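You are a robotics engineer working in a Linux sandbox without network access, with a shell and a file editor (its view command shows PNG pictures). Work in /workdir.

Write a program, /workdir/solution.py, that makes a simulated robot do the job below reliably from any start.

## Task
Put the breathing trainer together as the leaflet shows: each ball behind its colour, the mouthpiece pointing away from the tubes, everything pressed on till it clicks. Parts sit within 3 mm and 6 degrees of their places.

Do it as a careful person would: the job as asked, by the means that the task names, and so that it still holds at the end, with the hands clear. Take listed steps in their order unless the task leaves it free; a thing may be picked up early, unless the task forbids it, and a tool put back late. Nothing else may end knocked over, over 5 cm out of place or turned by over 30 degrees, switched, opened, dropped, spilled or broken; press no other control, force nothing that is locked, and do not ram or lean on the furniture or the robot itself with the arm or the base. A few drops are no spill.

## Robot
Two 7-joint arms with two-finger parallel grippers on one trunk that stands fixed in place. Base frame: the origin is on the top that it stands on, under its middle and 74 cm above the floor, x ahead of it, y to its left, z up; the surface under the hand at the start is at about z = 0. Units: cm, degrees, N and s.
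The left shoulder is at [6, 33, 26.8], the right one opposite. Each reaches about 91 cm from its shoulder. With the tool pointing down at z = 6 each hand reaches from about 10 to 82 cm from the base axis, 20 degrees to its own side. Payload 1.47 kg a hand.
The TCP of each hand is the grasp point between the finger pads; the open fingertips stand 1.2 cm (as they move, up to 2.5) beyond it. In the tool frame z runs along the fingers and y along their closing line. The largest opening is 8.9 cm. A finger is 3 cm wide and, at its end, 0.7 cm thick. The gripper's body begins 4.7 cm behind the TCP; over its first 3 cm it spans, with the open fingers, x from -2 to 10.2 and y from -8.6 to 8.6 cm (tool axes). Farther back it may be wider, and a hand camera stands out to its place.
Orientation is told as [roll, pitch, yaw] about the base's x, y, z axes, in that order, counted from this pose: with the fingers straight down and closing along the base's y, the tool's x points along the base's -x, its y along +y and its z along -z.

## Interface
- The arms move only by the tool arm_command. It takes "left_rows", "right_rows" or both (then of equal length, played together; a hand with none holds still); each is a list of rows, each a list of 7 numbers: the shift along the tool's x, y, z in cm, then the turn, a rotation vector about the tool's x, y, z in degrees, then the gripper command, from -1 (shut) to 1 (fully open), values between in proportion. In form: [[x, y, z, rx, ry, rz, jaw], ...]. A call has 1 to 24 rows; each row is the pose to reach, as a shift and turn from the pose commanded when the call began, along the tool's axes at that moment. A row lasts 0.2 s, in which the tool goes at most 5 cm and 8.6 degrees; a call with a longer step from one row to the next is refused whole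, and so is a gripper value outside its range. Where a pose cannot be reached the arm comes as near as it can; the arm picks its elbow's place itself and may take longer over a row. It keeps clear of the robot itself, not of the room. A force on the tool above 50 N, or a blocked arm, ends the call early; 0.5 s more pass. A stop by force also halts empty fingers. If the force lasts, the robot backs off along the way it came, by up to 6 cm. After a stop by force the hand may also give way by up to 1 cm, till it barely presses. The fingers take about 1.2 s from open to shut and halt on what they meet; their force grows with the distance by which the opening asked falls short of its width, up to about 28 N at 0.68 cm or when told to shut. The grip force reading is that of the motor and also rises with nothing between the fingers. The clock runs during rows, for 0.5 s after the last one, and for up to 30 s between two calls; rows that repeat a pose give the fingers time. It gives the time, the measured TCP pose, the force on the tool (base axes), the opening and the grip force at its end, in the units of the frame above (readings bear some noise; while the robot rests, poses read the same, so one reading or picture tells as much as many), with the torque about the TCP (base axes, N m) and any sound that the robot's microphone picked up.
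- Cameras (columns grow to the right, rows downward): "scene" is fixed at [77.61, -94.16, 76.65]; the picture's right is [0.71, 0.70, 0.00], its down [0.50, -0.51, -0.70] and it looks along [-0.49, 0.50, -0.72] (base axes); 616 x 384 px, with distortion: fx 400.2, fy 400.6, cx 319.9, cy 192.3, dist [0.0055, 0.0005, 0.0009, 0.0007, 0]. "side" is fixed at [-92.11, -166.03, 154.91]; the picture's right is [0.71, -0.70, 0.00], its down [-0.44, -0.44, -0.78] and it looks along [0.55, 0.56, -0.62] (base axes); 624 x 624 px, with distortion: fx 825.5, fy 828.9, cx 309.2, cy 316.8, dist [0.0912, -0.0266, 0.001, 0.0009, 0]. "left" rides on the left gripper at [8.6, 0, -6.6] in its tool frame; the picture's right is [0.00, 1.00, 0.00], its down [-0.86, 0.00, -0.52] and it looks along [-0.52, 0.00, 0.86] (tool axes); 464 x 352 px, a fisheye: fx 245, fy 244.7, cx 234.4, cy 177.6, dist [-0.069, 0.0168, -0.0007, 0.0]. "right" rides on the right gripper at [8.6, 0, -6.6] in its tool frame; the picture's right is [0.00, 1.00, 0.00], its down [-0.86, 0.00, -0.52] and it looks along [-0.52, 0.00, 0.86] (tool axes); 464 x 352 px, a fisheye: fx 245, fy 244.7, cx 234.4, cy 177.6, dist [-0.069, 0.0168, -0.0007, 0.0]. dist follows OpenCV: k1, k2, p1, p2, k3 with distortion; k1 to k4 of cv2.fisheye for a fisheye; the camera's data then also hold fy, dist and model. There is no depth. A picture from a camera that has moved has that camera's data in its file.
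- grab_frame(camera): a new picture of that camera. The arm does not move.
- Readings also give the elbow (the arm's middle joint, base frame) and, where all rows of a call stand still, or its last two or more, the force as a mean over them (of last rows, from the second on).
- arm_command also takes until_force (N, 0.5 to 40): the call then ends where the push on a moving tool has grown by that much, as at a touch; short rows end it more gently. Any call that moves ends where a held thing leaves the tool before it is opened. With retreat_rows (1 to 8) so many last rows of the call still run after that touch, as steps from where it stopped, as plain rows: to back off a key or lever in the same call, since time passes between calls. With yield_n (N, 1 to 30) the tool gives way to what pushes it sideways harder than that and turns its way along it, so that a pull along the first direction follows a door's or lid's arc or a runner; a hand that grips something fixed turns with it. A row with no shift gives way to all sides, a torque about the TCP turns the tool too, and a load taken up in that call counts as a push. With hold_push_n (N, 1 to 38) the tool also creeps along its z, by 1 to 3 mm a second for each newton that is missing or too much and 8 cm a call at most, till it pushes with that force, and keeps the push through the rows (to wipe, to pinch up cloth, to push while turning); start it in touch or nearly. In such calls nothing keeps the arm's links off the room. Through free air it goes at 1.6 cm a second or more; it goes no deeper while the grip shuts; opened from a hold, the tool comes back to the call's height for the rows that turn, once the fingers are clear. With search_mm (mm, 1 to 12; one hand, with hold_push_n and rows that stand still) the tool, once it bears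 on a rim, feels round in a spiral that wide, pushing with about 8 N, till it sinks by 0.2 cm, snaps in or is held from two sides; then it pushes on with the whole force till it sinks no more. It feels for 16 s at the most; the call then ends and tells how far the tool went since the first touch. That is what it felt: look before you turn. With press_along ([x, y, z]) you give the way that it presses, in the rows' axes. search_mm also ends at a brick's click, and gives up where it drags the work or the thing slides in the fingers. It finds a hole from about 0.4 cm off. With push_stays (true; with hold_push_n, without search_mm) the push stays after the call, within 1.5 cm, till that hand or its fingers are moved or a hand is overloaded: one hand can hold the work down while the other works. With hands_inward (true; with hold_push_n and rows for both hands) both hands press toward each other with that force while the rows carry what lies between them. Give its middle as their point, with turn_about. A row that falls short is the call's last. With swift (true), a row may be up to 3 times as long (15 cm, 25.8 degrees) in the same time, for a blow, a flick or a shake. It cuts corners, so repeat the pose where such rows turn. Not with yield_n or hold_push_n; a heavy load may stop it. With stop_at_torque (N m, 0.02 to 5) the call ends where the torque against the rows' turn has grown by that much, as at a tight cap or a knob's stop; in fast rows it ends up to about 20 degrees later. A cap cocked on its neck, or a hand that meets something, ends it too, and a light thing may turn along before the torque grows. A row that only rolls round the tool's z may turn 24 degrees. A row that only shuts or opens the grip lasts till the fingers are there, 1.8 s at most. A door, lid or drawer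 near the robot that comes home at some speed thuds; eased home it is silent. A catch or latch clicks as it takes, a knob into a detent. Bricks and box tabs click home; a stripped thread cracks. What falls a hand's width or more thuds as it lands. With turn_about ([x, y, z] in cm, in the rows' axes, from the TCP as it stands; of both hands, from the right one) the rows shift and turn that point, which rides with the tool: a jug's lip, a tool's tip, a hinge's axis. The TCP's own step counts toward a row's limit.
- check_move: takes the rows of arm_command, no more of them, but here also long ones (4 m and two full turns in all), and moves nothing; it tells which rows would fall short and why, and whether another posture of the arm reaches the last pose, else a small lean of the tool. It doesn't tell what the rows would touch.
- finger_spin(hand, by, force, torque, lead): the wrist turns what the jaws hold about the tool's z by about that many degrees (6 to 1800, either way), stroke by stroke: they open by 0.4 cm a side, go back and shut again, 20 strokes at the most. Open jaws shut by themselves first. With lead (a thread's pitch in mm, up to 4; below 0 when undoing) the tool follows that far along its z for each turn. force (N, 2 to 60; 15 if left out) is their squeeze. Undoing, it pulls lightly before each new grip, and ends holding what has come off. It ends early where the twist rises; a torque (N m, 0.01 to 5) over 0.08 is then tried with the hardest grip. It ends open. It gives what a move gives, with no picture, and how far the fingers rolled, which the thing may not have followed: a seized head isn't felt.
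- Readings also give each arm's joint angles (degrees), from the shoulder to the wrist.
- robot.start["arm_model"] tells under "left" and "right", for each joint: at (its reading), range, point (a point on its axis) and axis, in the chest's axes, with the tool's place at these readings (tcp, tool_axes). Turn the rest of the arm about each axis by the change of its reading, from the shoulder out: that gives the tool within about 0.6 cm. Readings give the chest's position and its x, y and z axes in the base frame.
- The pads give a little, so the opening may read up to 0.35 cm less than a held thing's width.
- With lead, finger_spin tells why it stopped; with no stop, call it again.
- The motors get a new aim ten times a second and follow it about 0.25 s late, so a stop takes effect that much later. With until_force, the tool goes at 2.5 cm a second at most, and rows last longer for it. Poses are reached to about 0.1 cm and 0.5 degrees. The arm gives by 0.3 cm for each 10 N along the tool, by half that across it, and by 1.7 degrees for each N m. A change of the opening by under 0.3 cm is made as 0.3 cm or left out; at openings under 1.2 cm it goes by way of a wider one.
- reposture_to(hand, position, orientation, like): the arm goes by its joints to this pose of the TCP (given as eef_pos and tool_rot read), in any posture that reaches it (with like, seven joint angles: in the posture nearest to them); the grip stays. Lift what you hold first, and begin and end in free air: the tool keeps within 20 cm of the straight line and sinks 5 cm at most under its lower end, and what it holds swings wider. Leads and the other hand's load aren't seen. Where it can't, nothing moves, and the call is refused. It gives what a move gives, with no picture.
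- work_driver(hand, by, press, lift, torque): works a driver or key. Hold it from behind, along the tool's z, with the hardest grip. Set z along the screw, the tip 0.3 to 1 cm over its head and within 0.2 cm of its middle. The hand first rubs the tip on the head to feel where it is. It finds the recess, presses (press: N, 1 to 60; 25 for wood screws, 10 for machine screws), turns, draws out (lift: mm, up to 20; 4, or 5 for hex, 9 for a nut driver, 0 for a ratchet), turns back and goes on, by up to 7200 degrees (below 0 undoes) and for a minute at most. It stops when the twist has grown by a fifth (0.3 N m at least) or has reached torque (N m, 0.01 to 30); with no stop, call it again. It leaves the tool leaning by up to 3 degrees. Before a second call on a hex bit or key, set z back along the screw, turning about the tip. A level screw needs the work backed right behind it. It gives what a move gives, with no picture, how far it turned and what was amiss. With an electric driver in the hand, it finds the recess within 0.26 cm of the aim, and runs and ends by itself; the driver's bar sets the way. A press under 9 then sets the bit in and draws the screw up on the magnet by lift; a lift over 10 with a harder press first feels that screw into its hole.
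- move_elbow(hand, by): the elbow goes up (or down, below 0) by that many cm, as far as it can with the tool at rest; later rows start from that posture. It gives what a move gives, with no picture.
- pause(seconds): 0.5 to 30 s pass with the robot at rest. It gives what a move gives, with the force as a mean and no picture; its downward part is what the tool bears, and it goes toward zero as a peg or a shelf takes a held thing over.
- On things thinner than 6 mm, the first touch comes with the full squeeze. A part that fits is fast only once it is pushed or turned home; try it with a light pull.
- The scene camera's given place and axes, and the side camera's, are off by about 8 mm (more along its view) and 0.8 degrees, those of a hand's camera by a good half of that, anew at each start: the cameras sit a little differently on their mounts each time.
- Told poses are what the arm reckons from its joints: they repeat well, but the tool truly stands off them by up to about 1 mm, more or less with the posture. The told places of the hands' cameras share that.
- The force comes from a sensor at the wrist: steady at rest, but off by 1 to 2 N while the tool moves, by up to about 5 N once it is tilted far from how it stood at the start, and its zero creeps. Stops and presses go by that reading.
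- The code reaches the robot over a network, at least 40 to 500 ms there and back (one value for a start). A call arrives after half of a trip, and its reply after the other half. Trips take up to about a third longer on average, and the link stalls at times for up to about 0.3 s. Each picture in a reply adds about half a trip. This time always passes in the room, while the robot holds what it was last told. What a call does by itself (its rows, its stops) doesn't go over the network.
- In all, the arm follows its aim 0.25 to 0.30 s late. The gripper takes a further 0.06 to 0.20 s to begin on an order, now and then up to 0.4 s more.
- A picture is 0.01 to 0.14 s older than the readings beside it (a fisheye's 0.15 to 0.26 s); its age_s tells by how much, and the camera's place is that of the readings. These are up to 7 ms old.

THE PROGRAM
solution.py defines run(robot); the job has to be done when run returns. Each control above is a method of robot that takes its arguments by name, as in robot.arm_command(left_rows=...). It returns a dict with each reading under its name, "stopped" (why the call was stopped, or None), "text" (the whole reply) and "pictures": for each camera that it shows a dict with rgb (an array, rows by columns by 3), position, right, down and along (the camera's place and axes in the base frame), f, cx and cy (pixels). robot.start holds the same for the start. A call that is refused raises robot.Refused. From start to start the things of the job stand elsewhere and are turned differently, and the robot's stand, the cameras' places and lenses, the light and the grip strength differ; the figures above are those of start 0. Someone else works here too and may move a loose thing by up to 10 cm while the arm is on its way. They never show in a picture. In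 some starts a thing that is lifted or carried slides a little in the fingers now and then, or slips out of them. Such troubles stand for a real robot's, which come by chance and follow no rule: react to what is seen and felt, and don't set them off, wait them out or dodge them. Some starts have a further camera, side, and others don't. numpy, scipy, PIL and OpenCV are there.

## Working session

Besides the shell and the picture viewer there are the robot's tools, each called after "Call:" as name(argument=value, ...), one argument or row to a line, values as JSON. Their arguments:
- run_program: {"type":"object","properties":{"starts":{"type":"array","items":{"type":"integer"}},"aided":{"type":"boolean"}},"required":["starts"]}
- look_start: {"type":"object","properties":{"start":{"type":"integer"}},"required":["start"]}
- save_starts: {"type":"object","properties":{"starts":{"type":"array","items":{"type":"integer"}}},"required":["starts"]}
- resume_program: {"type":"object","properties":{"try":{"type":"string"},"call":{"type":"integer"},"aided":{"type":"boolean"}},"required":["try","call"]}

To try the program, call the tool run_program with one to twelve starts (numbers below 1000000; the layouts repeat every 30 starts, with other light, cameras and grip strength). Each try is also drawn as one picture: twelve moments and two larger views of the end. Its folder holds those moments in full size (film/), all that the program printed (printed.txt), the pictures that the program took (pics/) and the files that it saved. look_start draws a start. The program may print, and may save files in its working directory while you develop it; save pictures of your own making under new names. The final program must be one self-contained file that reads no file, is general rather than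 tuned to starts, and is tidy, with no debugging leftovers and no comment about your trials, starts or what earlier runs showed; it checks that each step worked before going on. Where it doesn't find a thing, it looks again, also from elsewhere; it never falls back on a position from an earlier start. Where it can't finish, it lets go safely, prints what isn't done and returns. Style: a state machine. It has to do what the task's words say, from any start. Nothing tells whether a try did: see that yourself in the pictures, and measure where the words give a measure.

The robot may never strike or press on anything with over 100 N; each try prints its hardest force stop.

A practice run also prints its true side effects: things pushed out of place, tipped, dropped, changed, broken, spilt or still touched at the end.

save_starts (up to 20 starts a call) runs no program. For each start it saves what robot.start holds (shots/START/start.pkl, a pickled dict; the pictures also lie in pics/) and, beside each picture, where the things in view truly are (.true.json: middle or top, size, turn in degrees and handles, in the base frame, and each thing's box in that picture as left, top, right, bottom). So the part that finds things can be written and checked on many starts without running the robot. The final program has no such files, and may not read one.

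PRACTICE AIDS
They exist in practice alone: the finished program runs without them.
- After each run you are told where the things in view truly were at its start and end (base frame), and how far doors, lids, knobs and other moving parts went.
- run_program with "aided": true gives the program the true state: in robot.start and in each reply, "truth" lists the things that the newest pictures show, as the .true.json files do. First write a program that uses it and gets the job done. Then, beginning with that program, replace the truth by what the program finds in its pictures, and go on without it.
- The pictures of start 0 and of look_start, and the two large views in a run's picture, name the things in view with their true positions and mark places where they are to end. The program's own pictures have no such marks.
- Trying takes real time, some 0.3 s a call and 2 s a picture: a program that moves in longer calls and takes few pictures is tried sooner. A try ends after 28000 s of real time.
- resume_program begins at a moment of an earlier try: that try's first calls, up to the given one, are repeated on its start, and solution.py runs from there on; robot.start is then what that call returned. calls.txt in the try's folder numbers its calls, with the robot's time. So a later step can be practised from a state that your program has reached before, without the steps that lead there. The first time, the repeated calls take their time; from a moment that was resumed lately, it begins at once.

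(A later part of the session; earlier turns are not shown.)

Call:
run_program(
  starts=[32,46,49,69],
  aided=true,
)

```text
start 32: the program ran to its end; ended at 594 s after 315 calls; force stops 0; side effects: none; picture: runs/039_start32/film.png
truly, at the start (base frame, cm): trainer base middle [16.8, -8.2, 6.9], turned 12.0 degrees; red ball middle [21.9, 7.5, 1.7], turned -149.0 degrees; yellow ball middle [15.7, 17.8, 1.7], turned -149.0 degrees; green ball middle [18.8, 12.6, 1.7], turned -149.0 degrees; clear tube middle [22.6, 21.9, 6.4], turned -149.0 degrees; clear tube middle [25.7, 16.7, 6.4], turned -149.0 degrees; clear tube middle [28.8, 11.6, 6.4], turned -149.0 degrees; trainer cover middle [28.4, -25.0, 0.9], turned 89.0 degrees; air filter middle [2.2, -15.9, 1.9], turned 179.0 degrees; mouthpiece middle [16.4, -20.8, 1.2], turned 8.0 degrees; leaflet middle [49.9, -15.1, 13.3], turned -91.0 degrees; blue lead middle [33.5, 34.7, 0.2]; filter holder middle [22.0, -19.0, 0.5], turned -90.0 degrees; red lead middle [33.4, 43.7, 0.2]; peg drainer middle [22.3, 14.7, 1.0], turned -59.0 degrees; blue plug middle [18.7, 32.4, 0.6], turned -90.0 degrees
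truly, at the end (base frame, cm): trainer base middle [16.9, -8.2, 6.9], turned 11.0 degrees; red ball middle [21.9, 7.5, 1.7], turned -149.0 degrees; yellow ball middle [15.7, 17.8, 1.7], turned -149.0 degrees; green ball middle [18.8, 12.6, 1.7], turned -149.0 degrees; clear tube middle [15.4, -6.0, 7.4], turned -154.0 degrees; clear tube middle [72.1, 32.1, 1.5], turned 25.0 degrees; clear tube middle [11.7, -6.8, 7.4], turned -49.0 degrees; trainer cover middle [28.4, -25.0, 0.9], turned 89.0 degrees; air filter middle [2.2, -15.9, 1.9], turned 179.0 degrees; mouthpiece middle [16.4, -20.8, 1.2], turned 8.0 degrees; filter holder middle [22.0, -19.0, 0.5], turned -90.0 degrees; leaflet middle [49.9, -15.1, 13.3], turned -91.0 degrees; peg drainer middle [22.2, 14.7, 1.0], turned -59.0 degrees
pick: the part slipped out of the fingers
pick: the tube is not where it was
pick: the tube is not where it was
pick: the tube is not where it was
pick: the tube is not where it was
pick: the tube is not where it was
find: the tube is nowhere to be seen
pick: the tube is not where it was
pick: the tube is not where it was
pick: the tube is not where it was
pick: the tube is not where it was
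pick: the tube is not where it was
Not done: tube behind the green dot, red ball, yellow ball, green ball, cover, filter, mouthpiece

start 46: the program ran to its end; ended at 423 s after 219 calls; force stops 0; side effects: none; picture: runs/039_start46/film.png
truly, at the start (base frame, cm): trainer base middle [30.1, -48.5, 6.9], turned 8.0 degrees; red ball middle [19.4, -30.2, 1.7], turned 157.0 degrees; yellow ball middle [24.2, -19.2, 1.7], turned 157.0 degrees; green ball middle [20.5, -23.1, 1.7], turned -39.0 degrees; clear tube middle [31.5, -22.4, 6.4], turned 157.0 degrees; clear tube middle [29.1, -27.9, 6.4], turned 157.0 degrees; clear tube middle [26.8, -33.4, 6.4], turned 157.0 degrees; trainer cover middle [46.1, -69.0, 0.9], turned 172.0 degrees; air filter middle [12.1, -52.4, 1.9], turned -27.0 degrees; mouthpiece middle [20.2, -75.9, 1.6], turned -68.0 degrees; red lead middle [38.4, -1.3, 0.2]; filter holder middle [27.0, -64.0, 0.5], turned -90.0 degrees; blue lead middle [38.5, -10.3, 0.2]; lead chart middle [59.1, 16.0, 8.9], turned -90.0 degrees; red plug middle [23.7, -3.6, 0.6], turned -90.0 degrees; red plug middle [23.7, 1.0, 0.6], turned -90.0 degrees
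truly, at the end (base frame, cm): trainer base middle [30.4, -48.5, 6.9], turned 7.0 degrees; red ball middle [19.4, -30.2, 1.7], turned 157.0 degrees; yellow ball middle [24.2, -19.2, 1.7], turned 157.0 degrees; green ball middle [20.5, -23.1, 1.7], turned -39.0 degrees; clear tube middle [29.0, -46.2, 7.4], turned 141.0 degrees; clear tube middle [32.8, -45.8, 7.4], turned 178.0 degrees; clear tube middle [25.2, -46.7, 7.4], turned 98.0 degrees; trainer cover middle [46.1, -69.0, 0.9], turned 172.0 degrees; air filter middle [12.1, -52.4, 1.9], turned -27.0 degrees; mouthpiece middle [20.2, -75.9, 1.6], turned -68.0 degrees; leaflet middle [55.1, -39.0, 13.3], turned -102.0 degrees; filter holder middle [27.0, -64.0, 0.5], turned -90.0 degrees; peg drainer middle [25.5, -26.3, 1.0], turned -113.0 degrees; blue plug middle [23.7, -12.6, 0.6], turned -90.0 degrees; blue lead middle [38.5, -10.3, 0.2]; blue plug middle [23.7, -8.0, 0.6], turned -90.0 degrees
pick: the part slipped out of the fingers

start 49: the program ran to its end; ended at 407 s after 225 calls; force stops 0; side effects: none; picture: runs/039_start49/film.png
truly, at the start (base frame, cm): trainer base middle [23.5, -39.9, 6.9], turned -149.0 degrees; red ball middle [17.5, -23.7, 1.7], turned -163.0 degrees; yellow ball middle [13.8, -12.1, 1.7], turned -162.0 degrees; green ball middle [24.0, -24.4, 1.7], turned -74.0 degrees; clear tube middle [21.4, -9.7, 6.4], turned -162.0 degrees; clear tube middle [23.3, -15.4, 6.4], turned -162.0 degrees; clear tube middle [25.1, -21.1, 6.4], turned -162.0 degrees; trainer cover middle [38.4, -48.9, 0.9], turned 105.0 degrees; air filter middle [37.5, -36.9, 1.9], turned 158.0 degrees; mouthpiece middle [18.6, -55.1, 1.2], turned 56.0 degrees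; blue lead middle [38.5, -0.3, 0.2]; leaflet middle [58.8, -38.5, 13.3], turned -86.0 degrees; red lead middle [38.4, 8.7, 0.2]; filter holder middle [27.0, -54.0, 0.5], turned -90.0 degrees; blue plug middle [23.7, -2.6, 0.6], turned -90.0 degrees; blue plug middle [23.7, 2.0, 0.6], turned -90.0 degrees
truly, at the end (base frame, cm): trainer base middle [36.2, -27.1, 6.9], turned -149.0 degrees; red ball middle [17.3, -23.5, 1.7], turned -156.0 degrees; yellow ball middle [13.8, -12.1, 1.7], turned -162.0 degrees; green ball middle [24.0, -24.4, 1.7], turned -74.0 degrees; clear tube middle [38.4, -28.5, 7.4], turned -135.0 degrees; clear tube middle [35.1, -30.5, 7.4], turned 25.0 degrees; clear tube middle [41.6, -26.6, 7.4], turned 33.0 degrees; trainer cover middle [38.4, -48.9, 0.9], turned 105.0 degrees; air filter middle [37.5, -36.9, 1.9], turned 158.0 degrees; mouthpiece middle [18.6, -55.1, 1.2], turned 56.0 degrees; leaflet middle [58.8, -38.5, 13.3], turned -86.0 degrees; peg drainer middle [19.4, -16.6, 1.0], turned -72.0 degrees; filter holder middle [27.0, -54.0, 0.5], turned -90.0 degrees; blue plug middle [23.7, -2.6, 0.6], turned -90.0 degrees; blue lead middle [38.5, -0.3, 0.2]; blue plug middle [23.7, 2.0, 0.6], turned -90.0 degrees
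pick: the part slipped out of the fingers

start 69: the program ran to its end; ended at 996 s after 463 calls; force stops 0; side effects: none; picture: runs/039_start69/film.png
truly, at the start (base frame, cm): trainer base middle [22.6, -32.0, 6.9], turned 85.0 degrees; red ball middle [16.5, -17.9, 1.7], turned -159.0 degrees; yellow ball middle [12.2, -6.7, 1.7], turned -159.0 degrees; green ball middle [14.7, -15.4, 1.7], turned -11.0 degrees; clear tube middle [19.7, -3.8, 6.4], turned -159.0 degrees; clear tube middle [21.8, -9.4, 6.4], turned -159.0 degrees; clear tube middle [24.0, -15.0, 6.4], turned -159.0 degrees; trainer cover middle [36.3, -60.5, 0.9], turned -17.0 degrees; air filter middle [33.0, -28.7, 1.9], turned 46.0 degrees; mouthpiece middle [20.1, -60.1, 1.6], turned -52.0 degrees; leaflet middle [53.1, -25.3, 13.3], turned -95.0 degrees; blue lead middle [33.5, 4.7, 0.2]; peg drainer middle [18.1, -10.9, 1.0], turned -69.0 degrees; blue plug middle [18.7, 2.4, 0.6], turned -90.0 degrees; red lead middle [33.4, 13.7, 0.2]; filter holder middle [22.0, -49.0, 0.5], turned -90.0 degrees
truly, at the end (base frame, cm): trainer base middle [22.7, -31.9, 6.9], turned 85.0 degrees; red ball middle [16.5, -17.9, 1.7], turned -159.0 degrees; yellow ball middle [12.2, -6.7, 1.7], turned -159.0 degrees; green ball middle [14.7, -15.4, 1.7], turned -12.0 degrees; clear tube middle [6.5, 0.6, 1.4], turned 28.0 degrees; clear tube middle [20.2, -32.8, 7.4], turned 100.0 degrees; clear tube middle [19.9, -36.6, 7.4], turned 99.0 degrees; trainer cover middle [36.3, -60.5, 0.9], turned -17.0 degrees; air filter middle [33.0, -28.7, 1.9], turned 46.0 degrees; mouthpiece middle [20.1, -60.1, 1.6], turned -52.0 degrees; blue plug middle [18.8, 2.7, 0.6],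 turned -91.0 degrees; peg drainer middle [18.1, -10.9, 1.0], turned -69.0 degrees; blue plug middle [18.7, 7.1, 0.6], turned -90.0 degrees; red plug middle [18.7, 11.4, 0.6], turned -90.0 degrees; blue lead middle [33.5, 5.2, 0.2]; red plug middle [18.7, 16.0, 0.6], turned -90.0 degrees
pick: the part slipped out of the fingers
pick: the tube is not where it was
pick: the tube is not where it was
pick: the tube is not where it was
pick: the tube is not where it was
pick: the tube is not where it was
pick: the tube is not where it was
pick: the tube is not where it was
pick: the tube is not where it was
pick: the tube is not where it was
pick: the tube is not where it was
find: the tube is nowhere to be seen
pick: the tube is not where it was
pick: the tube is not where it was
pick: the tube is not where it was
Not done: tube behind the green dot, red ball, yellow ball, green ball, cover, filter, mouthpiece
```

```bash
cd /workdir; for s in 46 49; do echo == $s; grep -E "DROP|snap|hold0|plan" runs/039_start$s/log.txt | cut -c1-140; done; for s in 32 69; do echo == $s; awk '/DROP/{f=1} f' runs/039_start$s/log.txt | grep -vE "^(CHOOSE|RECOVER|CARRY|ALIGN|FEEL|PRESS)|hold|bear|track base" | cut -c1-170 | sed -n 1,46p; done
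```

```text
== 46
   plan ('tube', True, 'lean 11>11 cost 0.7', '[26.61 -33.27 0.65]', '[24.76 -46.74 1.65]')
   hold0 0.95/65 0.88 bias [0.15 0.05 -0.07 -0.17 0.29 0.03] err [-0.24 -0.29 0.05] tilt 0.2/0
   sink True [0.24 14.30] short [0.31 -0.28 -0.00] F [-0.8, 0.1, -0.1] ['heard: snap'] n 66
   plan ('tube', True, 'lean 0>0 cost 0.3', '[28.97 -27.84 0.65]', '[28.52 -46.25 1.65]')
   hold0 0.87/67 0.80 bias [0.17 0.04 -0.10 -0.70 0.16 -0.00] err [-0.30 -0.23 0.03] tilt 0.2/1
   DROP tube 5 [28.98 -27.77 6.40]
   plan ('tube', True, 'lean 0>0 cost 0.0', '[31.44 -22.36 0.65]', '[28.81 -46.41 1.65]')
   hold0 0.95/66 0.92 bias [0.13 0.05 -0.08 -0.62 0.15 -0.00] err [-0.26 -0.22 0.03] tilt 0.1/1
   sink True [0.23 15.40] short [0.12 -0.04 -0.02] F [-2.0, -1.3, 1.6] ['heard: snap'] n 117
   plan ('tube', False, 'lean 0>12 cost 16.0', '[36.15 -37.07 1.33]', '[36.12 -31.98 1.35]')
   hold0 0.72/87 0.57 bias [0.07 0.06 -0.00 0.00 -0.13 0.21] err [-0.21 -0.12 0.05] tilt 90.9/90
   plan ('tube', False, 'lean 40>50 cost 10.2', '[36.12 -31.98 1.35]', '[39.00 -33.00 0.00]')
   hold0 0.60/58 0.51 bias [-0.11 0.00 -0.09 -0.00 0.01 -0.01] err [0.01 -0.18 -0.02] tilt 88.3/90
   plan ('tube', True, 'lean 0>0 cost 0.4', '[39.00 -33.00 0.00]', '[32.57 -45.84 1.65]')
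   hold0 0.91/66 0.87 bias [0.25 0.05 -0.11 -0.49 0.35 -0.00] err [-0.46 -0.17 0.04] tilt 0.2/1
   sink True [0.18 15.00] short [0.11 0.01 -0.04] F [-1.9, -0.6, 1.8] ['heard: snap'] n 217
== 49
   plan ('base', False, 'lean 11>11 cost 1.7', '[23.45 -40.02 0.00]', '[36.00 -27.00 0.00]')
   plan ('base', False, 'lean 11>11 cost 1.7', '[23.45 -40.02 0.00]', '[36.00 -27.00 0.00]')
   hold0 0.93/199 0.91 bias [0.04 -0.08 0.01 0.57 0.05 -0.29] err [-0.09 0.24 0.09] dyaw -0.5
   plan ('tube', True, 'lean 0>0 cost 0.4', '[25.09 -21.18 0.65]', '[41.44 -26.63 1.65]')
   hold0 0.97/63 0.96 bias [-0.07 -0.08 0.03 -0.09 -0.03 0.00] err [0.14 0.12 -0.01] tilt 0.1/0
   sink True [0.25 15.20] short [0.00 0.07 0.00] F [-1.1, -0.4, 0.8] ['heard: snap'] n 102
   plan ('tube', True, 'lean 0>0 cost 0.2', '[23.21 -15.44 0.65]', '[38.24 -28.51 1.65]')
   hold0 0.90/66 0.96 bias [0.14 -0.06 -0.01 0.91 0.01 0.00] err [-0.15 0.21 -0.02] tilt 0.0/1
   DROP tube 7 [23.24 -15.54 6.40]
   plan ('tube', True, 'lean 0>0 cost 0.1', '[21.42 -9.78 0.65]', '[38.24 -28.57 1.65]')
   hold0 0.78/64 0.94 bias [0.01 -0.07 0.00 0.47 -0.02 0.00] err [-0.01 0.23 0.00] tilt 0.0/0
   sink True [0.27 15.80] short [0.18 0.11 0.00] F [-1.0, -0.2, 0.8] ['heard: snap'] n 153
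   plan ('tube', False, 'lean 40>50 cost 12.3', '[18.82 -28.64 2.04]', '[30.00 -9.00 0.00]')
   hold0 0.23/57 0.09 bias [0.00 0.00 0.00 0.00 0.00 0.00] err [-0.09 0.07 0.07] tilt 89.6/90
   plan ('tube', True, 'lean 0>0 cost 0.4', '[30.00 -9.00 0.00]', '[34.93 -30.49 1.65]')
   hold0 0.89/69 0.91 bias [0.11 -0.06 -0.04 0.38 0.10 0.00] err [-0.12 0.15 0.04] tilt 0.0/180
   sink True [0.23 15.00] short [0.13 0.08 -0.05] F [-1.4, -1.1, 0.5] ['heard: snap'] n 223
== 32
   DROP tube 8 [25.74 16.73 6.40]
   !! Trouble the part slipped out of the fingers | call 91 tool [25.81 16.65 19.43] gap 0.0 None [0.2, -0.5, -0.2]
CHECK call 91 t 169.2 cpu 34
   inseat tube behind the yellow dot False -0.00/109 [0.00 0.00 0.00 0.00 0.00 -0.00] err [3.83 0.76 -0.00] tilt 0.0/0
   inseat tube behind the yellow dot False 0.00/107 [0.00 0.00 0.00 0.00 0.00 0.00] err [3.84 0.76 -0.00] tilt 0.0/0
   plan ('tube', True, 'lean 0>0 cost 0.0', '[22.67 21.88 0.65]', '[15.44 -6.04 1.65]')
PICK call 97 t None cpu 41
   track tube True 0.83/36 err [0.13 0.05 0.00] tilt 0.0/0
   track tube True 0.81/58 0.79/94 0.78/94 err [0.07 -0.02 0.00] tilt 0.0/0
   closed 2.71 27.8 [0.1, -0.5, -0.1]
   sink True [0.23 15.60] short [0.05 0.03 0.01] F [-2.0, -2.0, 2.4] ['heard: snap'] n 123
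FIND call 125 t 230.4 cpu 42
   spot filter 2 views [1.00 0.91 0.15 0.15 0.14]  []
   spot tube 2 views [1.00 1.00 1.00 1.00 0.98]  ['err [-38.56 -1.52 4.25] tilt 0.0/88']
   plan ('tube', True, 'lean 11>11 cost 1.3', '[33.54 30.58 0.00]', '[19.16 -5.23 1.65]')
PICK call 131 t None cpu 49
   track tube False 0.13/38 err [-38.56 -1.52 4.25] tilt 0.0/88
   !! Trouble the tube is not where it was | call 136 tool [33.49 30.57 26.73] gap 4.44 None None
FIND call 136 t None cpu 49
   spot filter 2 views [0.94 0.91 0.14 0.13 0.11]  []
   spot tube 2 views [1.00 1.00 1.00 1.00 1.00]  []
   spot filter 6 views [1.00 1.00 0.99 0.99 0.91]  []
   spot tube 6 views [1.00 1.00 1.00 1.00 0.92]  ['err [-32.11 -3.19 4.25] tilt 0.0/88']
   plan ('tube', True, 'lean 11>11 cost 1.3', '[39.99 28.91 0.00]', '[19.16 -5.23 1.65]')
PICK call 160 t None cpu 67
   track tube False 0.14/37 err [-32.11 -3.19 4.25] tilt 0.0/88
   !! Trouble the tube is not where it was | call 165 tool [39.98 28.86 26.79] gap 4.44 None None
FIND call 165 t None cpu 67
   spot filter 1 views [0.97 0.29 0.29 0.26 0.24]  []
   spot tube 1 views [1.00 1.00 1.00 0.29 0.20]  []
   spot filter 1 views [0.96 0.26 0.20 0.20 0.16]  []
   spot tube 1 views [1.00 0.22 0.21 0.21 0.20]  []
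   spot filter 1 views [0.95 0.20 0.17 0.16 0.16]  []
   spot tube 1 views [1.00 0.25 0.23 0.22 0.21]  []
   spot filter 1 views [0.93 0.23 0.20 0.15 0.13]  []
   spot tube 1 views [0.58 0.51 0.20 0.18 0.18]  ['err [-31.06 2.11 4.90] tilt 0.0/88']
   plan ('tube', True, 'lean 22>22 cost 3.6', '[41.04 34.21 0.65]', '[19.16 -5.23 1.65]')
PICK call 177 t None cpu 75
   track tube False 0.10/40 err [-31.06 2.11 4.90] tilt 0.0/88
   !! Trouble the tube is not where it was | call 181 tool [40.96 34.17 26.77] gap 4.44 None None
FIND call 181 t None cpu 75
   spot filter 1 views [0.91 0.91 0.31 0.18 0.18]  []
   spot tube 1 views [0.52 0.06 0.06 0.04 0.01]  []
   spot filter 1 views [0.35 0.24 0.22 0.19 0.16]  []
   spot tube 1 views [0.29 0.12 0.11 0.10 0.08]  []
   spot filter 1 views [0.50 0.33 0.25 0.20 0.20]  []
== 69
   DROP tube 5 [21.91 -9.39 6.40]
   !! Trouble the part slipped out of the fingers | call 87 tool [21.71 -8.65 16.33] gap 0.0 None [-0.2, 0.2, -0.7]
CHECK call 88 t 181.4 cpu 34
   inseat tube behind the yellow dot False 0.03/89 [0.01 0.00 0.10 -0.20 0.97 0.00] err [0.48 3.89 0.09] tilt 1.0/0
   inseat tube behind the yellow dot False 0.02/84 [-0.01 0.01 0.02 -0.18 -0.23 -0.00] err [0.44 3.72 0.02] tilt 0.3/0
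   plan ('tube', True, 'lean 22>22 cost 3.9', '[19.91 -3.82 0.65]', '[20.27 -32.95 1.65]')
PICK call 94 t None cpu 43
   track tube False 0.14/37 err [13.51 -4.42 5.00] tilt 0.0/90
   !! Trouble the tube is not where it was | call 98 tool [19.69 -3.00 26.40] gap 4.41 None None
FIND call 98 t None cpu 43
   spot tube 2 views [1.00 1.00 1.00 1.00 1.00]  []
   spot tube 2 views [1.00 1.00 1.00 1.00 1.00]  ['err [-10.64 7.78 4.35] tilt 0.0/90']
   plan ('tube', True, 'lean 22>22 cost 3.6', '[33.16 2.38 0.00]', '[20.27 -32.95 1.65]')
PICK call 110 t None cpu 53
   track tube False 0.00/37 err [-10.64 7.78 4.35] tilt 0.0/90
   !! Trouble the tube is not where it was | call 114 tool [33.59 3.09 26.43] gap 4.41 None None
FIND call 114 t None cpu 53
   spot tube 2 views [1.00 1.00 1.00 1.00 1.00]  ['err [14.10 -4.47 5.00] tilt 0.0/90']
   plan ('tube', True, 'lean 22>22 cost 3.7', '[20.50 -3.87 0.65]', '[20.27 -32.95 1.65]')
PICK call 120 t None cpu 63
   track tube False 0.05/38 err [14.10 -4.47 5.00] tilt 0.0/90
   !! Trouble the tube is not where it was | call 124 tool [20.92 -3.09 26.50] gap 4.41 None None
FIND call 124 t None cpu 63
   spot tube 2 views [1.00 1.00 1.00 1.00 1.00]  []
   spot tube 6 views [1.00 1.00 1.00 0.97 0.97]  ['err [0.19 -0.13 -0.05] tilt 89.4/90']
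VERIFY call 148 t None cpu 71
   spot tube 3 views [0.38 0.27 0.25 0.21 0.21]  []
   study tube True 3 views [0.77 0.76 0.75 0.68 0.67]  err [0.22 -0.04 -0.05] tilt 90.1/90
   plan ('tube', False, 'lean 40>40 cost 0.0', '[42.80 -11.06 1.36]', '[43.84 -5.15 1.36]')
NUDGE call 157 t None cpu 72
   track tube True 0.65/161 err [0.23 0.00 -0.05] tilt 90.1/90
VERIFY call 166 t 359.5 cpu 73
   spot tube 3 views [0.78 0.63 0.63 0.62 0.61]  ['err [0.07 -0.03 -0.05] tilt 90.2/90']
   study tube True 3 views [0.81 0.80 0.79 0.78 0.64]  err [0.08 -0.03 -0.05] tilt 90.3/90
   plan ('tube', False, 'lean 31>59 cost 14.2', '[44.05 -5.28 1.38]', '[33.00 -12.00 0.00]')
PICK call 175 t None cpu 86
   track tube True 0.61/131 err [0.11 -0.01 -0.05] tilt 90.3/90
   track tube True 0.74/176 0.67/307 0.68/307 err [0.10 -0.01 -0.05] tilt 90.1/90
   closed 2.75 27.8 [-0.8, 0.6, -0.4]
SET_DOWN call 193 t 427.3 cpu 86
   plan ('tube', True, 'lean 22>22 cost 3.8', '[33.00 -12.00 0.00]', '[20.27 -32.95 1.65]')
PICK call 202 t 445.9 cpu 96
   track tube True 0.76/37 err [0.19 -0.02 -0.05] tilt 0.0/0
   track tube True 0.96/52 0.88/89 0.88/89 err [0.19 -0.02 -0.05] tilt 0.0/0
   closed 2.79 28.1 [-0.4, 0.3, -0.6]
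   sink True [0.17 14.30] short [-0.03 -0.08 -0.03] F [-3.1, -0.5, 2.3] ['heard: snap'] n 235
```

```bash
cd /workdir; for d in runs/02[4-9]_* runs/03[0-4]_*; do [ -f $d/log.txt ] || continue; n=$(grep -c "slipped" $d/log.txt); dr=$(grep -c "DROP " $d/log.txt); echo -n "$(basename $d):$n/$dr "; done; echo; cat src/f_scene.py
```

```text
024_start66:0/0 024_start67:0/0 024_start68:0/0 024_start69:0/0 024_start70:0/0 024_start86:0/0 024_start87:0/0 024_start92:0/0 025_start101:0/0 025_start102:0/0 025_start103:0/0 025_start104:0/0 025_start105:0/0 025_start106:0/0 025_start107:2/0 025_start108:0/0 025_start109:0/0 025_start110:0/0 026_start111:9/9 026_start112:9/9 026_start113:8/8 026_start114:9/9 027_start115:0/0 027_start118:0/0 027_start119:1/0 027_start120:1/0 027_start121:0/0 027_start123:0/0 027_start124:0/0 027_start125:0/0 027_start142:0/0 027_start143:0/0 028_start124:0/0 028_start125:0/0 028_start143:1/0 028_start154:1/0 028_start155:0/0 028_start173:0/0 031_start154:0/0 032_start154:0/0 033_start125:0/0 033_start155:1/0 034_start125:3/0 034_start185:2/0 
# ---------------------------------------------------------------- what is on the table

TABLE_AREA = ((-6.0, -96.0), (72.0, 36.0))
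SURE_TABLE = ((12.0, -48.0), (42.0, -2.0))
TALLEST = 14.5
LEAFLET_WIDTH = 42.0
LEAFLET_TILT = 30.3
LEAFLET_LENGTH = 31.0
UNKNOWN_STANDS = [box(60, 160, 0, 27, 72, -30)]
ON_FLOOR = np.array([1.0, 1.0, 0, 0, 0, 10])
NEAR_FLOOR = ON_FLOOR + (0, 0, 0.4, 0, 0, 0)
TIPPED = NEAR_FLOOR + (0, 0, 0, 4, 4, 0)
LEAST_SEEN = 20
BALL_PAINT = -0.02
ACROSS_SIGHT = unit(np.cross(ALONG_Y, -CAMERA[:3, 3]))


def around(point, reach):
    return point[:2] - reach, point[:2] + reach


def colour_cast(views):
    """The table's colour as the camera renders it; the pictures are divided by it."""
    cells = Grid(*SURE_TABLE, 1.0).points().reshape(-1, 3)
    samples = []
    for view in views:
        pixels = view.pixels(cells)
        pixels = pixels[view.shows(pixels) & unblocked(view.camera[:3, 3], cells, view.blockers)].astype(int)
        samples.append(view.picture["rgb"][pixels[:, 1], pixels[:, 0]] + 1.0)
    colours = np.vstack(samples)
    return np.median(colours / colours.mean(axis=1, keepdims=True), axis=0)


def bare_table(grid, views):
    """The cells that some view shows as part of the table's wide, even top."""
    (x0, y0), (x1, y1) = SURE_TABLE
    seeds = (grid.x > x0) & (grid.x < x1) & (grid.y > y0) & (grid.y < y1)
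    bare, patches = np.zeros(seeds.shape, bool), []
    for view in views:
        shades = np.log(view.picture["rgb"] + 8.0).transpose(2, 0, 1)
        even = np.max([ndimage.gaussian_gradient_magnitude(shade, 1.3) for shade in shades], axis=0) < 0.016
        even &= abs(view.channel("blue")) < 0.12
        labels = ndimage.label(ndimage.binary_opening(even, iterations=2))[0]
        labels, weight = grid.project(view, labels.astype(np.float32), 0.0)
        patches.append(np.where((weight > 0.04) & (labels == labels.round()), labels, 0).astype(int))
    for labels in patches * 2:
        votes = np.bincount(labels[seeds | bare], minlength=labels.max() + 1)
        votes[0] = 0
        bare |= (votes > max(0.25 * votes.max(), 40))[labels]
    return bare


def stands(grid, bare):
    """The leaflet and other sheets that stand at the back, found as long straight borders of the bare table."""
    along = np.linspace(-0.5, 0.5, 21) * (LEAFLET_WIDTH - 2)
    end = LEAFLET_WIDTH / 2
    inner = [(x, y) for x in (0, 1, 5) for y in along]
    outer = [(x, y) for x in (-1, -2, -2) for y in along]
    for side in (1, -1):
        inner += [(x, side * (end - 1.5)) for x in range(1, 8)]
        outer += [(x, side * (end + 2)) for x in range(1, 8)]
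    yaws = np.arange(-24, 25, 2)
    scores = np.array([grid.contrast(1.0 - bare, inner @ turn.T, [outer @ turn.T], 1.0)
                       for turn in rot_z(yaws)[:, :2, :2]])
    feet = []
    for x, y, layer in grid.peaks(scores * (grid.x > 33) * (grid.x < 58), 20, 0.4):
        if all(abs(y - foot[1, 3]) > LEAFLET_WIDTH for foot in feet):
            feet.append(level(x, y, 0, yaws[layer]))
    sheet = [box(12, LEAFLET_WIDTH + 2, 0, LEAFLET_LENGTH, 6)]
    found = [solid for foot in feet for solid in put(foot @ pose(turn=rot_y(LEAFLET_TILT)), sheet)]
    return found if any(foot[1, 3] < 5 for foot in feet) else UNKNOWN_STANDS


def rest_of(kind, frame):
    axes = slice(2 if kind.form else 0, 3)
    return min(kind.rests, key=lambda rest: norm(rest.pose[2, axes] - frame[2, axes]))


def settled(kind, frame):
    """A pose, moved up or down to rest on the nearest floor."""
    floors = FLOORS[:1] if kind is BASE or kind is TRAY else FLOORS
    gaps = floors + apply(rest_of(kind, frame).pose, kind.shape[0].centre)[2] - apply(frame, kind.shape[0].centre)[2]
    return shifted(frame, UP * gaps[np.argmin(abs(gaps))])


class Thing:
    def __init__(self, kind, frame):
        self.kind, self.pose = kind, frame
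        self.is_sure = False

    @property
    def centre(self):
        return apply(self.pose, self.kind.shape[0].centre)

    @property
    def is_upright(self):
        return rest_of(self.kind, self.pose) is self.kind.rests[0]

    def count_in(self, things):
        """How many of some things are of this one's kind and at its place."""
        return sum(other.kind is self.kind and norm(other.centre - self.centre) < 3.3 for other in things)


def bodies_of(things):
    return [pair for thing in things if thing.kind is not TRAY for pair in bodies_at(thing.pose, thing.kind.shape)]


class Scene:
    """Where things are, as far as that is known. Seated parts ride on the base."""

    def __init__(self):
        self.grid = Grid(*TABLE_AREA, 0.75)
        self.bare = np.zeros(self.grid.x.shape, bool)
        self.stands = UNKNOWN_STANDS
        self.loose = []
        self.seated = []
        self.pegs = []
        self.last_seen = {}
        self.mirages = []

    def of_kind(self, kind):
        return [thing for thing in self.loose if thing.kind is kind]

    def riders(self, thing):
        return [Thing(step.kind, thing.pose @ step.seat) for step in self.seated if thing.kind is BASE]

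    def things(self, *without):
        return [one for thing in self.loose if thing not in without for one in (thing, *self.riders(thing))]

    def solids_of_things(self, *without):
        things = self.things(*without)
        pegs = self.pegs if any(thing.kind is TRAY for thing in things) else []
        return pegs + [solid for thing in things for solid in put(thing.pose, thing.kind.solids)]

    def solids(self, *without):
        return ROBOT_SOLIDS + self.stands + self.solids_of_things(*without)

    def overhead(self):
        """The obstacles for moves that pass over everything on the table, wherever it may be by now."""
        return Obstacles(ROBOT_SOLIDS + self.stands + [box(300, 300, -5, TALLEST)])

    def blockers(self, *without):
        return bodies_of(self.things(*without))

    def add(self, thing):
        """Notes a thing; the table under it counts as bare for when it has gone."""
        self.loose.append(thing)
        self.bare |= Obstacles(put(thing.pose, thing.kind.solids)).distance(self.grid.points(0.5)) < 2.5

    def take(self, thing):
        """Notes that a thing is in the hand. A tube that stood on the tray leaves its peg bare."""
        self.loose.remove(thing)
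        if thing.kind is TUBE and thing.is_upright and thing.pose[2, 3] > TRAY_TOP / 2:
            self.pegs += put(thing.pose, [cylinder(1.2, 0, 1.4)])

    def forget(self, thing):
        self.loose.remove(thing)
        if thing.kind is TRAY:
            self.pegs = []
        if thing.is_sure or thing.kind.name not in self.last_seen:
            self.last_seen[thing.kind.name] = thing.centre
        if not thing.is_sure:
            self.mirages.append(thing)

    def clearance(self, without):
        """For each cell: how far it is from anything that stands on the table, and from the table's edge."""
        to_unknown = ndimage.distance_transform_edt(np.pad(self.bare, 1))[1:-1, 1:-1] * self.grid.cell
        return np.minimum(to_unknown, Obstacles(self.solids(without)).distance(self.grid.points(0.5)))

    def map_table(self, views):
        self.bare = bare_table(self.grid, views)
        self.stands = stands(self.grid, self.bare)

    def fit(self, thing, views, spans):
        """Fits a thing to the views nearest to it; it may shift on its floor and turn about the vertical.

        Two or more views also tell which floor that is, and how far a fallen thing is tipped.
        """
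        kind, rest = thing.kind, rest_of(thing.kind, thing.pose)
        shape, spins = rest.shape or kind.shape, (1, 1, 1, 1, 1, rest.period > 0)
        nearest = sorted(views, key=lambda view: apart(view.camera, thing.pose))[:3]
        blockers = bodies_of(self.things(thing) + self.riders(thing))
        if len(views) == 1 and kind is not BASE:
            return fit_shape(shape, thing.pose, nearest, ON_FLOOR * spins, blockers, spans)
        free = fit_shape(shape, thing.pose, nearest, NEAR_FLOOR * spins if thing.is_upright else TIPPED, blockers, spans)
        if not believable(kind, free, 0.6):
            return free
        resting = fit_shape(shape, settled(kind, free.pose), nearest, ON_FLOOR * spins, blockers, spans[-2:])
        return free._replace(pose=resting.pose)

    def track(self, thing, views):
        """Corrects a thing's pose by the views; False if the last of them should show it there and does not."""
        fit = self.fit(thing, views[-1:], (10, 5, 2))
        if not believable(thing.kind, fit, 0.85):
            return fit.seen < LEAST_SEEN and thing.is_sure
        if len(views) > 1:
            joint = self.fit(thing, views, (6, 3, 2))
            fit = joint if joint.score > 0.75 * fit.score else fit
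        thing.pose, thing.is_sure = fit.pose, True
        return True

    def has_room(self, thing):
        """Whether a thing can be at its pose without reaching into another or lying under a stand."""
        others = Obstacles(ROBOT_SOLIDS + self.solids_of_things(*self.of_kind(TRAY)))
        outer = skin(put(thing.pose, thing.kind.solids))
        inner = outer + (thing.centre - outer) * 0.2
        return others.distance(inner).min() > -0.2 and np.median(Obstacles(self.stands).distance(inner)) > -0.5

    def on_pegs(self, views):
        """Fits of a tube on each place where the tray may have a peg, by the view that shows it best."""
        guesses = [tray.pose @ level(*place, TRAY_TOP) for tray in self.of_kind(TRAY) for place in PEG_PLACES]
        return [max((self.fit(Thing(TUBE, guess), [view], (6, 4, 2)) for view in views), key=merit) for guess in guesses]

    def spot(self, kind, views, area):
        """The things of a kind that the views show and that are not noted yet, the likeliest first."""
        fits = [self.fit(Thing(kind, guess), views, (6, 4, 2)) for rest in kind.rests for floor in rest.floors
                for guess in likely_poses(rest.shape or kind.shape, rest, floor, views, self.blockers(), area)]
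        fits = (self.on_pegs(views) if kind is TUBE else []) + sorted(fits, key=merit, reverse=True)
        found = []
        for fit in fits:
            thing = Thing(kind, fit.pose)
            if not thing.count_in(self.things() + found) and self.has_room(thing):
                if believable(kind, fit):
                    found.append(thing)
                elif believable(kind, fit, 0.6) and kind is not TUBE:
                    self.last_seen.setdefault(kind.name, thing.centre)
        return [thing for thing in found if thing.count_in(self.mirages) < 2]

    def study(self, thing, views):
        """Finds out afresh how a thing lies; False if the views do not show it at about its place."""
        kind = thing.kind
        self.loose.remove(thing)
        guesses = [level(*thing.centre[:2], floor, yaw) @ rest.pose
                   for rest in kind.rests for floor in rest.floors for yaw in range(0, rest.period or 1, 30)]
        guesses += [thing.pose, *(other.pose for other in self.spot(kind, views, around(thing.centre, 5)))]
        fits = [self.fit(Thing(kind, guess), views, (12, 8, 4, 2)) for guess in guesses]
        fits = [fit for fit in fits if believable(kind, fit) and thing.count_in([Thing(kind, fit.pose)])]
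        self.loose.append(thing)
        if fits:
            thing.pose, thing.is_sure = max(fits, key=merit).pose, True
        return bool(fits)

    def update(self, views, area, wanted):
        """Brings an area up to date: forgets what has gone, and looks for what is missing of each kind."""
        for kind, count in wanted if views else ():
            for thing in self.of_kind(kind):
                if (area[0] < thing.centre[:2]).all() and (thing.centre[:2] < area[1]).all():
                    fit = self.fit(thing, views, (6, 4, 2))
                    if fit.seen > 1.5 * LEAST_SEEN and fit.score < kind.least_score / 2:
                        self.forget(thing)
            missing = count - len(self.of_kind(kind))
            for thing in self.spot(kind, views, area)[:missing] if missing > 0 else ():
                self.add(thing)

    def shows_in_seat(self, step, views):
        """Whether the views show a step's part in its seat, straight and the right way round."""
        kind, seat = step.kind, self.of_kind(BASE)[0].pose @ step.seat
        if kind.form == "ball":
            points = apply(seat, np.vstack([circle(0.3, 0.3), circle(0.6, 0.3)]))
            return any(np.median(read(view.channel("paint"), view.pixels(points))) > BALL_PAINT for view in views)
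        blockers = [pair for pair in self.blockers() if not np.allclose(pair[0], seat)]
        fit = fit_shape(kind.shape, seat, views, (0.2, 0.2, 0.3, 2, 2, 0 if kind.form else 4), blockers, (5, 3, 2))
        miss = step_between(seat, fit.pose)
        return believable(kind, fit, 0.75) and norm(miss[:2]) < 0.5 and norm(miss[3:]) < 6


def merit(fit):
    return fit.score if fit.seen >= LEAST_SEEN else 0.0


def believable(kind, fit, strictness=1.0):
    return merit(fit) > kind.least_score * strictness


class Hold:
    """How a part sits in the fingers: its pose in the tool's frame.

    The camera sees it a little off that pose. This bias is learnt from a first view, before the part is lifted.
    """

    def __init__(self, route, frame, view, blockers):
        self.kind, self.grip, self.pose, self.bias = route.kind, route.grip, frame, np.eye(4)
        self.shape = self.kind.held_shape or self.kind.shape
        first = self._fit(view, blockers, (0.3, 0.2, 0.3, 1, 1, 0 if self.kind.form else 1))
        self.first_score = first.score
        if believable(self.kind, first):
            self.bias = first.pose @ inv(frame)
        self.first_match = self._match(view, blockers) or 1.0

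    def _match(self, view, blockers):
        """The share of the part's edges that are still in their place in the picture; None if they are hidden."""
        frame, hits = view.tool @ self.bias @ self.pose, []
        for piece in self.shape[:1] if self.kind is TUBE else self.shape:
            _, pixels, normals = edge_samples(piece, self.shape, frame, view, blockers)
            if piece.channel and len(pixels):
                hits += list(abs(edge_offsets(view, piece, pixels, normals, 3)) < 1.2)
        return np.mean(hits) if len(hits) > 10 else None

    def _fit(self, view, blockers, freedom, slide=np.eye(4), spans=(6, 3, 2)):
        middle = view.tool @ pose(apply(self.bias @ self.pose, self.grip.point))
        guess = middle @ slide @ inv(middle) @ view.tool @ self.bias @ self.pose
        pivot = middle @ pose(turn=rot_y(bearing(self.pose[(2, 0), 2])))
        turns = self.kind.form != "ball"
        fit = fit_shape(self.shape, guess, [view], np.multiply(freedom, (1, 1, 1, turns, turns, turns)),
                        blockers, spans, pivot)
        return fit._replace(pose=inv(view.tool) @ fit.pose)

    def update(self, view, blockers, in_doubt):
        """Follows a slide between the pads, if the view clearly shows one or there is cause for doubt."""
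        match = self._match(view, blockers)
        if match is None or not in_doubt and match > self.first_match * (0.4 if self.kind is TUBE else 0.8):
            return
        least_slide = 0.15 if match > self.first_match * 0.4 else 0.05
        freedom = (0.15, 0, 0.15, 0, 1.5, 3 * self.grip.rolls)
        best = self._fit(view, blockers, freedom, spans=(10, 5, 2))
        if best.seen >= LEAST_SEEN and best.score < 0.7 * self.first_score:
            for far, tip in product((0, -0.5, 0.5, -1, 1, -1.5, 1.5), (0, -10, 10, -22, 22)):
                fit = self._fit(view, blockers, freedom, pose(far * ACROSS_SIGHT, rot_y(tip)), (10, 5, 2))
                if believable(self.kind, fit) and fit.score > max(best.score + 0.05, 0.8 * self.first_score):
                    best = fit
        frame, marks = inv(self.bias) @ best.pose, [(0, 0, 0), self.grip.point, self.shape[-1].centre]
        slide = norm(apply(frame, marks) - apply(self.pose, marks), axis=1).max()
        if believable(self.kind, best) and slide > least_slide:
            self.pose = frame
```

```bash
cd /workdir; awk '/n 235/{f=1} f' runs/039_start69/log.txt | grep -E "spot tube|!!|study|FIND" | cut -c1-150 | sed -n 1,50p; cat dev/vis.py | head -50; sed -n '/^def likely_poses/,$p' src/d_vision.py
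```

```text
FIND call 237 t 516.9 cpu 96
   spot tube 2 views [1.00 1.00 1.00 1.00 1.00]  ['err [26.62 2.50 4.35] tilt 0.0/90']
   !! Trouble the tube is not where it was | call 247 tool [33.18 3.08 26.78] gap 4.41 None None
FIND call 247 t None cpu 105
   spot tube 2 views [1.00 1.00 1.00 1.00 1.00]  []
   spot tube 6 views [1.00 1.00 1.00 1.00 1.00]  []
   spot tube 1 views [1.00 1.00 1.00 1.00 0.73]  ['err [0.14 -0.05 -0.05] tilt 90.0/90']
   spot tube 3 views [0.70 0.61 0.60 0.48 0.28]  []
   study tube True 3 views [0.68 0.63 0.61 0.59 0.37]  err [0.11 -0.04 -0.05] tilt 90.2/90
   !! Trouble the tube is not where it was | call 288 tool [8.82 -3.80 19.19] gap 4.41 None None
FIND call 288 t None cpu 125
   spot tube 1 views [1.00 1.00 0.99 0.99 0.82]  []
   spot tube 1 views [0.57 0.51 0.44 0.40 0.29]  ['err [35.36 2.57 5.00] tilt 0.0/90', 'err [19.58 2.27 5.00] tilt 0.0/90']
   !! Trouble the tube is not where it was | call 298 tool [41.92 3.24 26.80] gap 4.41 None None
FIND call 298 t None cpu 134
   spot tube 1 views [1.00 0.64 0.57 0.31 0.27]  []
   spot tube 1 views [0.97 0.96 0.79 0.30 0.22]  []
   spot tube 1 views [0.29 0.27 0.16 0.14 0.14]  []
   spot tube 1 views [0.28 0.19 0.18 0.17 0.17]  []
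   spot tube 1 views [0.56 0.55 0.22 0.18 0.18]  ['err [35.04 8.55 4.35] tilt 0.0/90']
   !! Trouble the tube is not where it was | call 317 tool [41.58 9.17 26.77] gap 4.41 None None
FIND call 317 t None cpu 145
   spot tube 1 views [0.38 0.33 0.16 0.13 0.12]  []
   spot tube 1 views [1.00 1.00 0.70 0.68 0.55]  ['err [3.08 -10.63 -1.00] tilt 0.0/0']
   !! Trouble the tube is not where it was | call 329 tool [22.99 -47.21 26.81] gap 4.41 None None
FIND call 329 t None cpu 154
   spot tube 1 views [0.93 0.92 0.44 0.31 0.25]  []
   spot tube 1 views [0.23 0.18 0.14 0.12 0.12]  []
   spot tube 1 views [0.52 0.52 0.50 0.33 0.18]  ['err [20.12 31.33 4.35] tilt 0.0/90', 'err [20.48 24.70 5.00] tilt 0.0/90']
   !! Trouble the tube is not where it was | call 345 tool [26.66 31.83 26.79] gap 4.41 None None
FIND call 345 t None cpu 161
   spot tube 1 views [0.74 0.62 0.47 0.44 0.43]  ['err [34.64 14.68 5.00] tilt 0.0/90', 'err [20.10 27.84 4.35] tilt 0.0/90', 'err [20.58 34.16 5.00] 
   !! Trouble the tube is not where it was | call 352 tool [41.13 15.31 26.79] gap 4.41 None None
FIND call 352 t None cpu 171
   spot tube 1 views [0.14 0.14 0.14 0.13 0.11]  []
   spot tube 1 views [0.86 0.12 0.10 0.10 0.07]  []
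   spot tube 1 views [1.00 0.07 0.05 0.01 0.00]  []
   spot tube 1 views [0.00 0.00 0.00 0.00 0.00]  []
   spot tube 1 views [0.73 0.00 0.00 0.00 0.00]  []
   spot tube 1 views [1.00 0.06 0.06 0.05 0.05]  []
   spot tube 1 views [0.00 0.00 0.00 0.00 0.00]  []
   !! Trouble the tube is nowhere to be seen | call 374 tool [1.55 -71.63 23.30] gap 4.41 None None
FIND call 374 t None cpu 173
   spot tube 2 views [0.95 0.95 0.94 0.88 0.86]  []
   spot tube 2 views [1.00 1.00 1.00 1.00 1.00]  ['err [26.61 2.54 4.35] tilt 0.0/90']
   !! Trouble the tube is not where it was | call 391 tool [33.24 3.21 26.78] gap 4.41 None None
FIND call 391 t None cpu 185
   spot tube 2 views [1.00 1.00 0.98 0.88 0.40]  []
   spot tube 2 views [1.00 1.00 1.00 1.00 1.00]  []
   spot tube 6 views [1.00 1.00 0.99 0.98 0.96]  []
from core import *
import pickle,glob
from mont import mont
def load(run,calib=True):
    L=pickle.load(open(f'/workdir/runs/{run}/log.pkl','rb'))
    for e in L:
        if 'tool' not in e: e['tool']=pose(e['p'],e['R'])
    lens=Lens.__new__(Lens); lens.mount=CAMERA.copy(); lens.offset=np.eye(4)
    V=[View(e['pic'],lens,e['gap']) for e in L]
    for v,e in zip(V,L): v.tag=e['tag']; v.truth=e['truth']; v.gap=e['gap']
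    px=np.vstack([v.picture['rgb'][v.usable>0][::20] for v in V])+1.
    c=px/px.mean(1,keepdims=True); lens.cast=np.median(c,0)
    for k in range(3): lens.cast=np.median(c[norm(c-lens.cast,axis=1)<.06],0)
    return V,lens
def true(v,name): return [t for t in v.truth if t['name']==name]
def draw(v,items,scale=3,crop=None,blockers=()):
    im=(v.picture['rgb']/v.lens.cast).clip(0,255).astype(np.uint8); im=cv2.resize(im,None,fx=scale,fy=scale,interpolation=cv2.INTER_CUBIC); P=[]
    for shape,F in items:
        for piece in shape:
            if not piece.channel: continue
            pts,px,n=edge_samples(piece,shape,F,v,list(blockers))
            if not len(px): continue
            o=edge_offsets(v,piece,px,n,3); P.append(px)
            for u,d in zip(px,o): cv2.circle(im,tuple(((u+.5)*scale-.5).round().astype(int)),1,(0,255,0) if abs(d)<1 else (255,0,255) if d==d else (255,0,0),-1)
    if crop and P:
        P=np.vstack(P); c=((P.min(0)+P.max(0))/2*scale).astype(int); x=np.clip(c[0]-crop//2,0,im.shape[1]-crop); y=np.clip(c[1]-crop//2,0,im.shape[0]-crop); im=im[y:y+crop,x:x+crop]
    return im
def yaw(F): return bearing(F[:3,0])
FLAT=(1,1,0,0,0,10)
from scipy.spatial import cKDTree
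def outline(piece,F,v):
    a,b,o=piece.edges(apply(inv(F),v.camera[:3,3]))
    if not len(a): return None
    n=np.maximum(2,(norm(b-a,axis=1)/.15).astype(int)); i=np.repeat(np.arange(len(a)),n); t=np.concatenate([(np.arange(k)+.5)/k for k in n])
    P=a[i]+(b-a)[i]*t[:,None]; h,ah,ou=v.pixels(apply(F,[P,P+.01*unit((b-a)[i]),P+.01*o[i]]))
    N=unit((ah-h)[:,::-1]*(1,-1)); N*=np.where(((ou-h)*N).sum(1)<0,-1,1)[:,None]
    return h,N
def tune(fn,p,free,groups,iters=4,spans=(6,4,3,2),sig=.3,bias=False):
    if bias:
        f0=fn; free=list(free)+[len(p)]; p=list(p)+[0.]
        def fn(p):
            S=f0(p[:-1])
            for s in S: s.bias=p[-1]*isinstance(s,Body)
            return S
    """groups: dicts with views,pose,freedom,calib,(pivot),(blockers)"""
    p=np.array(p,float); p0=p.copy()
    for it in range(iters):
        S=fn(p); M=[]; span=spans[min(it,len(spans)-1)]
        for g in groups:
            m=[]
def likely_poses(shape, rest, floor, views, blockers, area):
    """Poses at which the pictures, laid on a level plane, show the outline that the shape has from above."""
    piece = shape[0]
    eye = apply(inv(rest.pose), 100 * UP)
    edges = [edge_points(other, shape, eye, 0.003) for other in shape if other.channel == piece.channel]
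    points, _, outward = (np.vstack(arrays) for arrays in zip(*edges))
    chosen = np.linspace(0, len(points) - 1, min(len(points), 24)).astype(int)
    points, outward = apply(rest.pose, points[chosen]), unit(outward[chosen] @ rest.pose[:2, :3].T)
    depths = (0, -0.3, 0.3) if piece.ridge else (-0.6, 1.2)
    grid = Grid(*area, 0.12 if piece.ridge else 0.35)
    stencil = np.array([points[:, :2] + depth * outward for depth in depths])
    yaws = np.arange(0, rest.period, 10 if rest.period == 180 else 20) if rest.period else [0]
    scores, weights = np.zeros((len(yaws), *grid.x.shape)), 0.03
    for view in views:
        image = view.channel_without(piece.channel, blockers)
        image, weight = grid.project(view, image, floor + np.median(points[:, 2]))
        if weight.max() > 0.05:
            weights = weights + weight
            for layer, yaw in zip(scores, yaws):
                inner, *outers = stencil @ rot_z(yaw)[:2, :2].T
                layer += weight * grid.contrast(image, inner, outers, 2 * CHANNELS[piece.channel].step)
    turns = (0, 180) if rest.period == 180 else (0,)
    return [level(x, y, floor, yaws[layer] + turn) @ rest.pose
            for x, y, layer in grid.peaks(scores / weights, 6 if piece.ridge else 4, 0.25) for turn in turns]
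```

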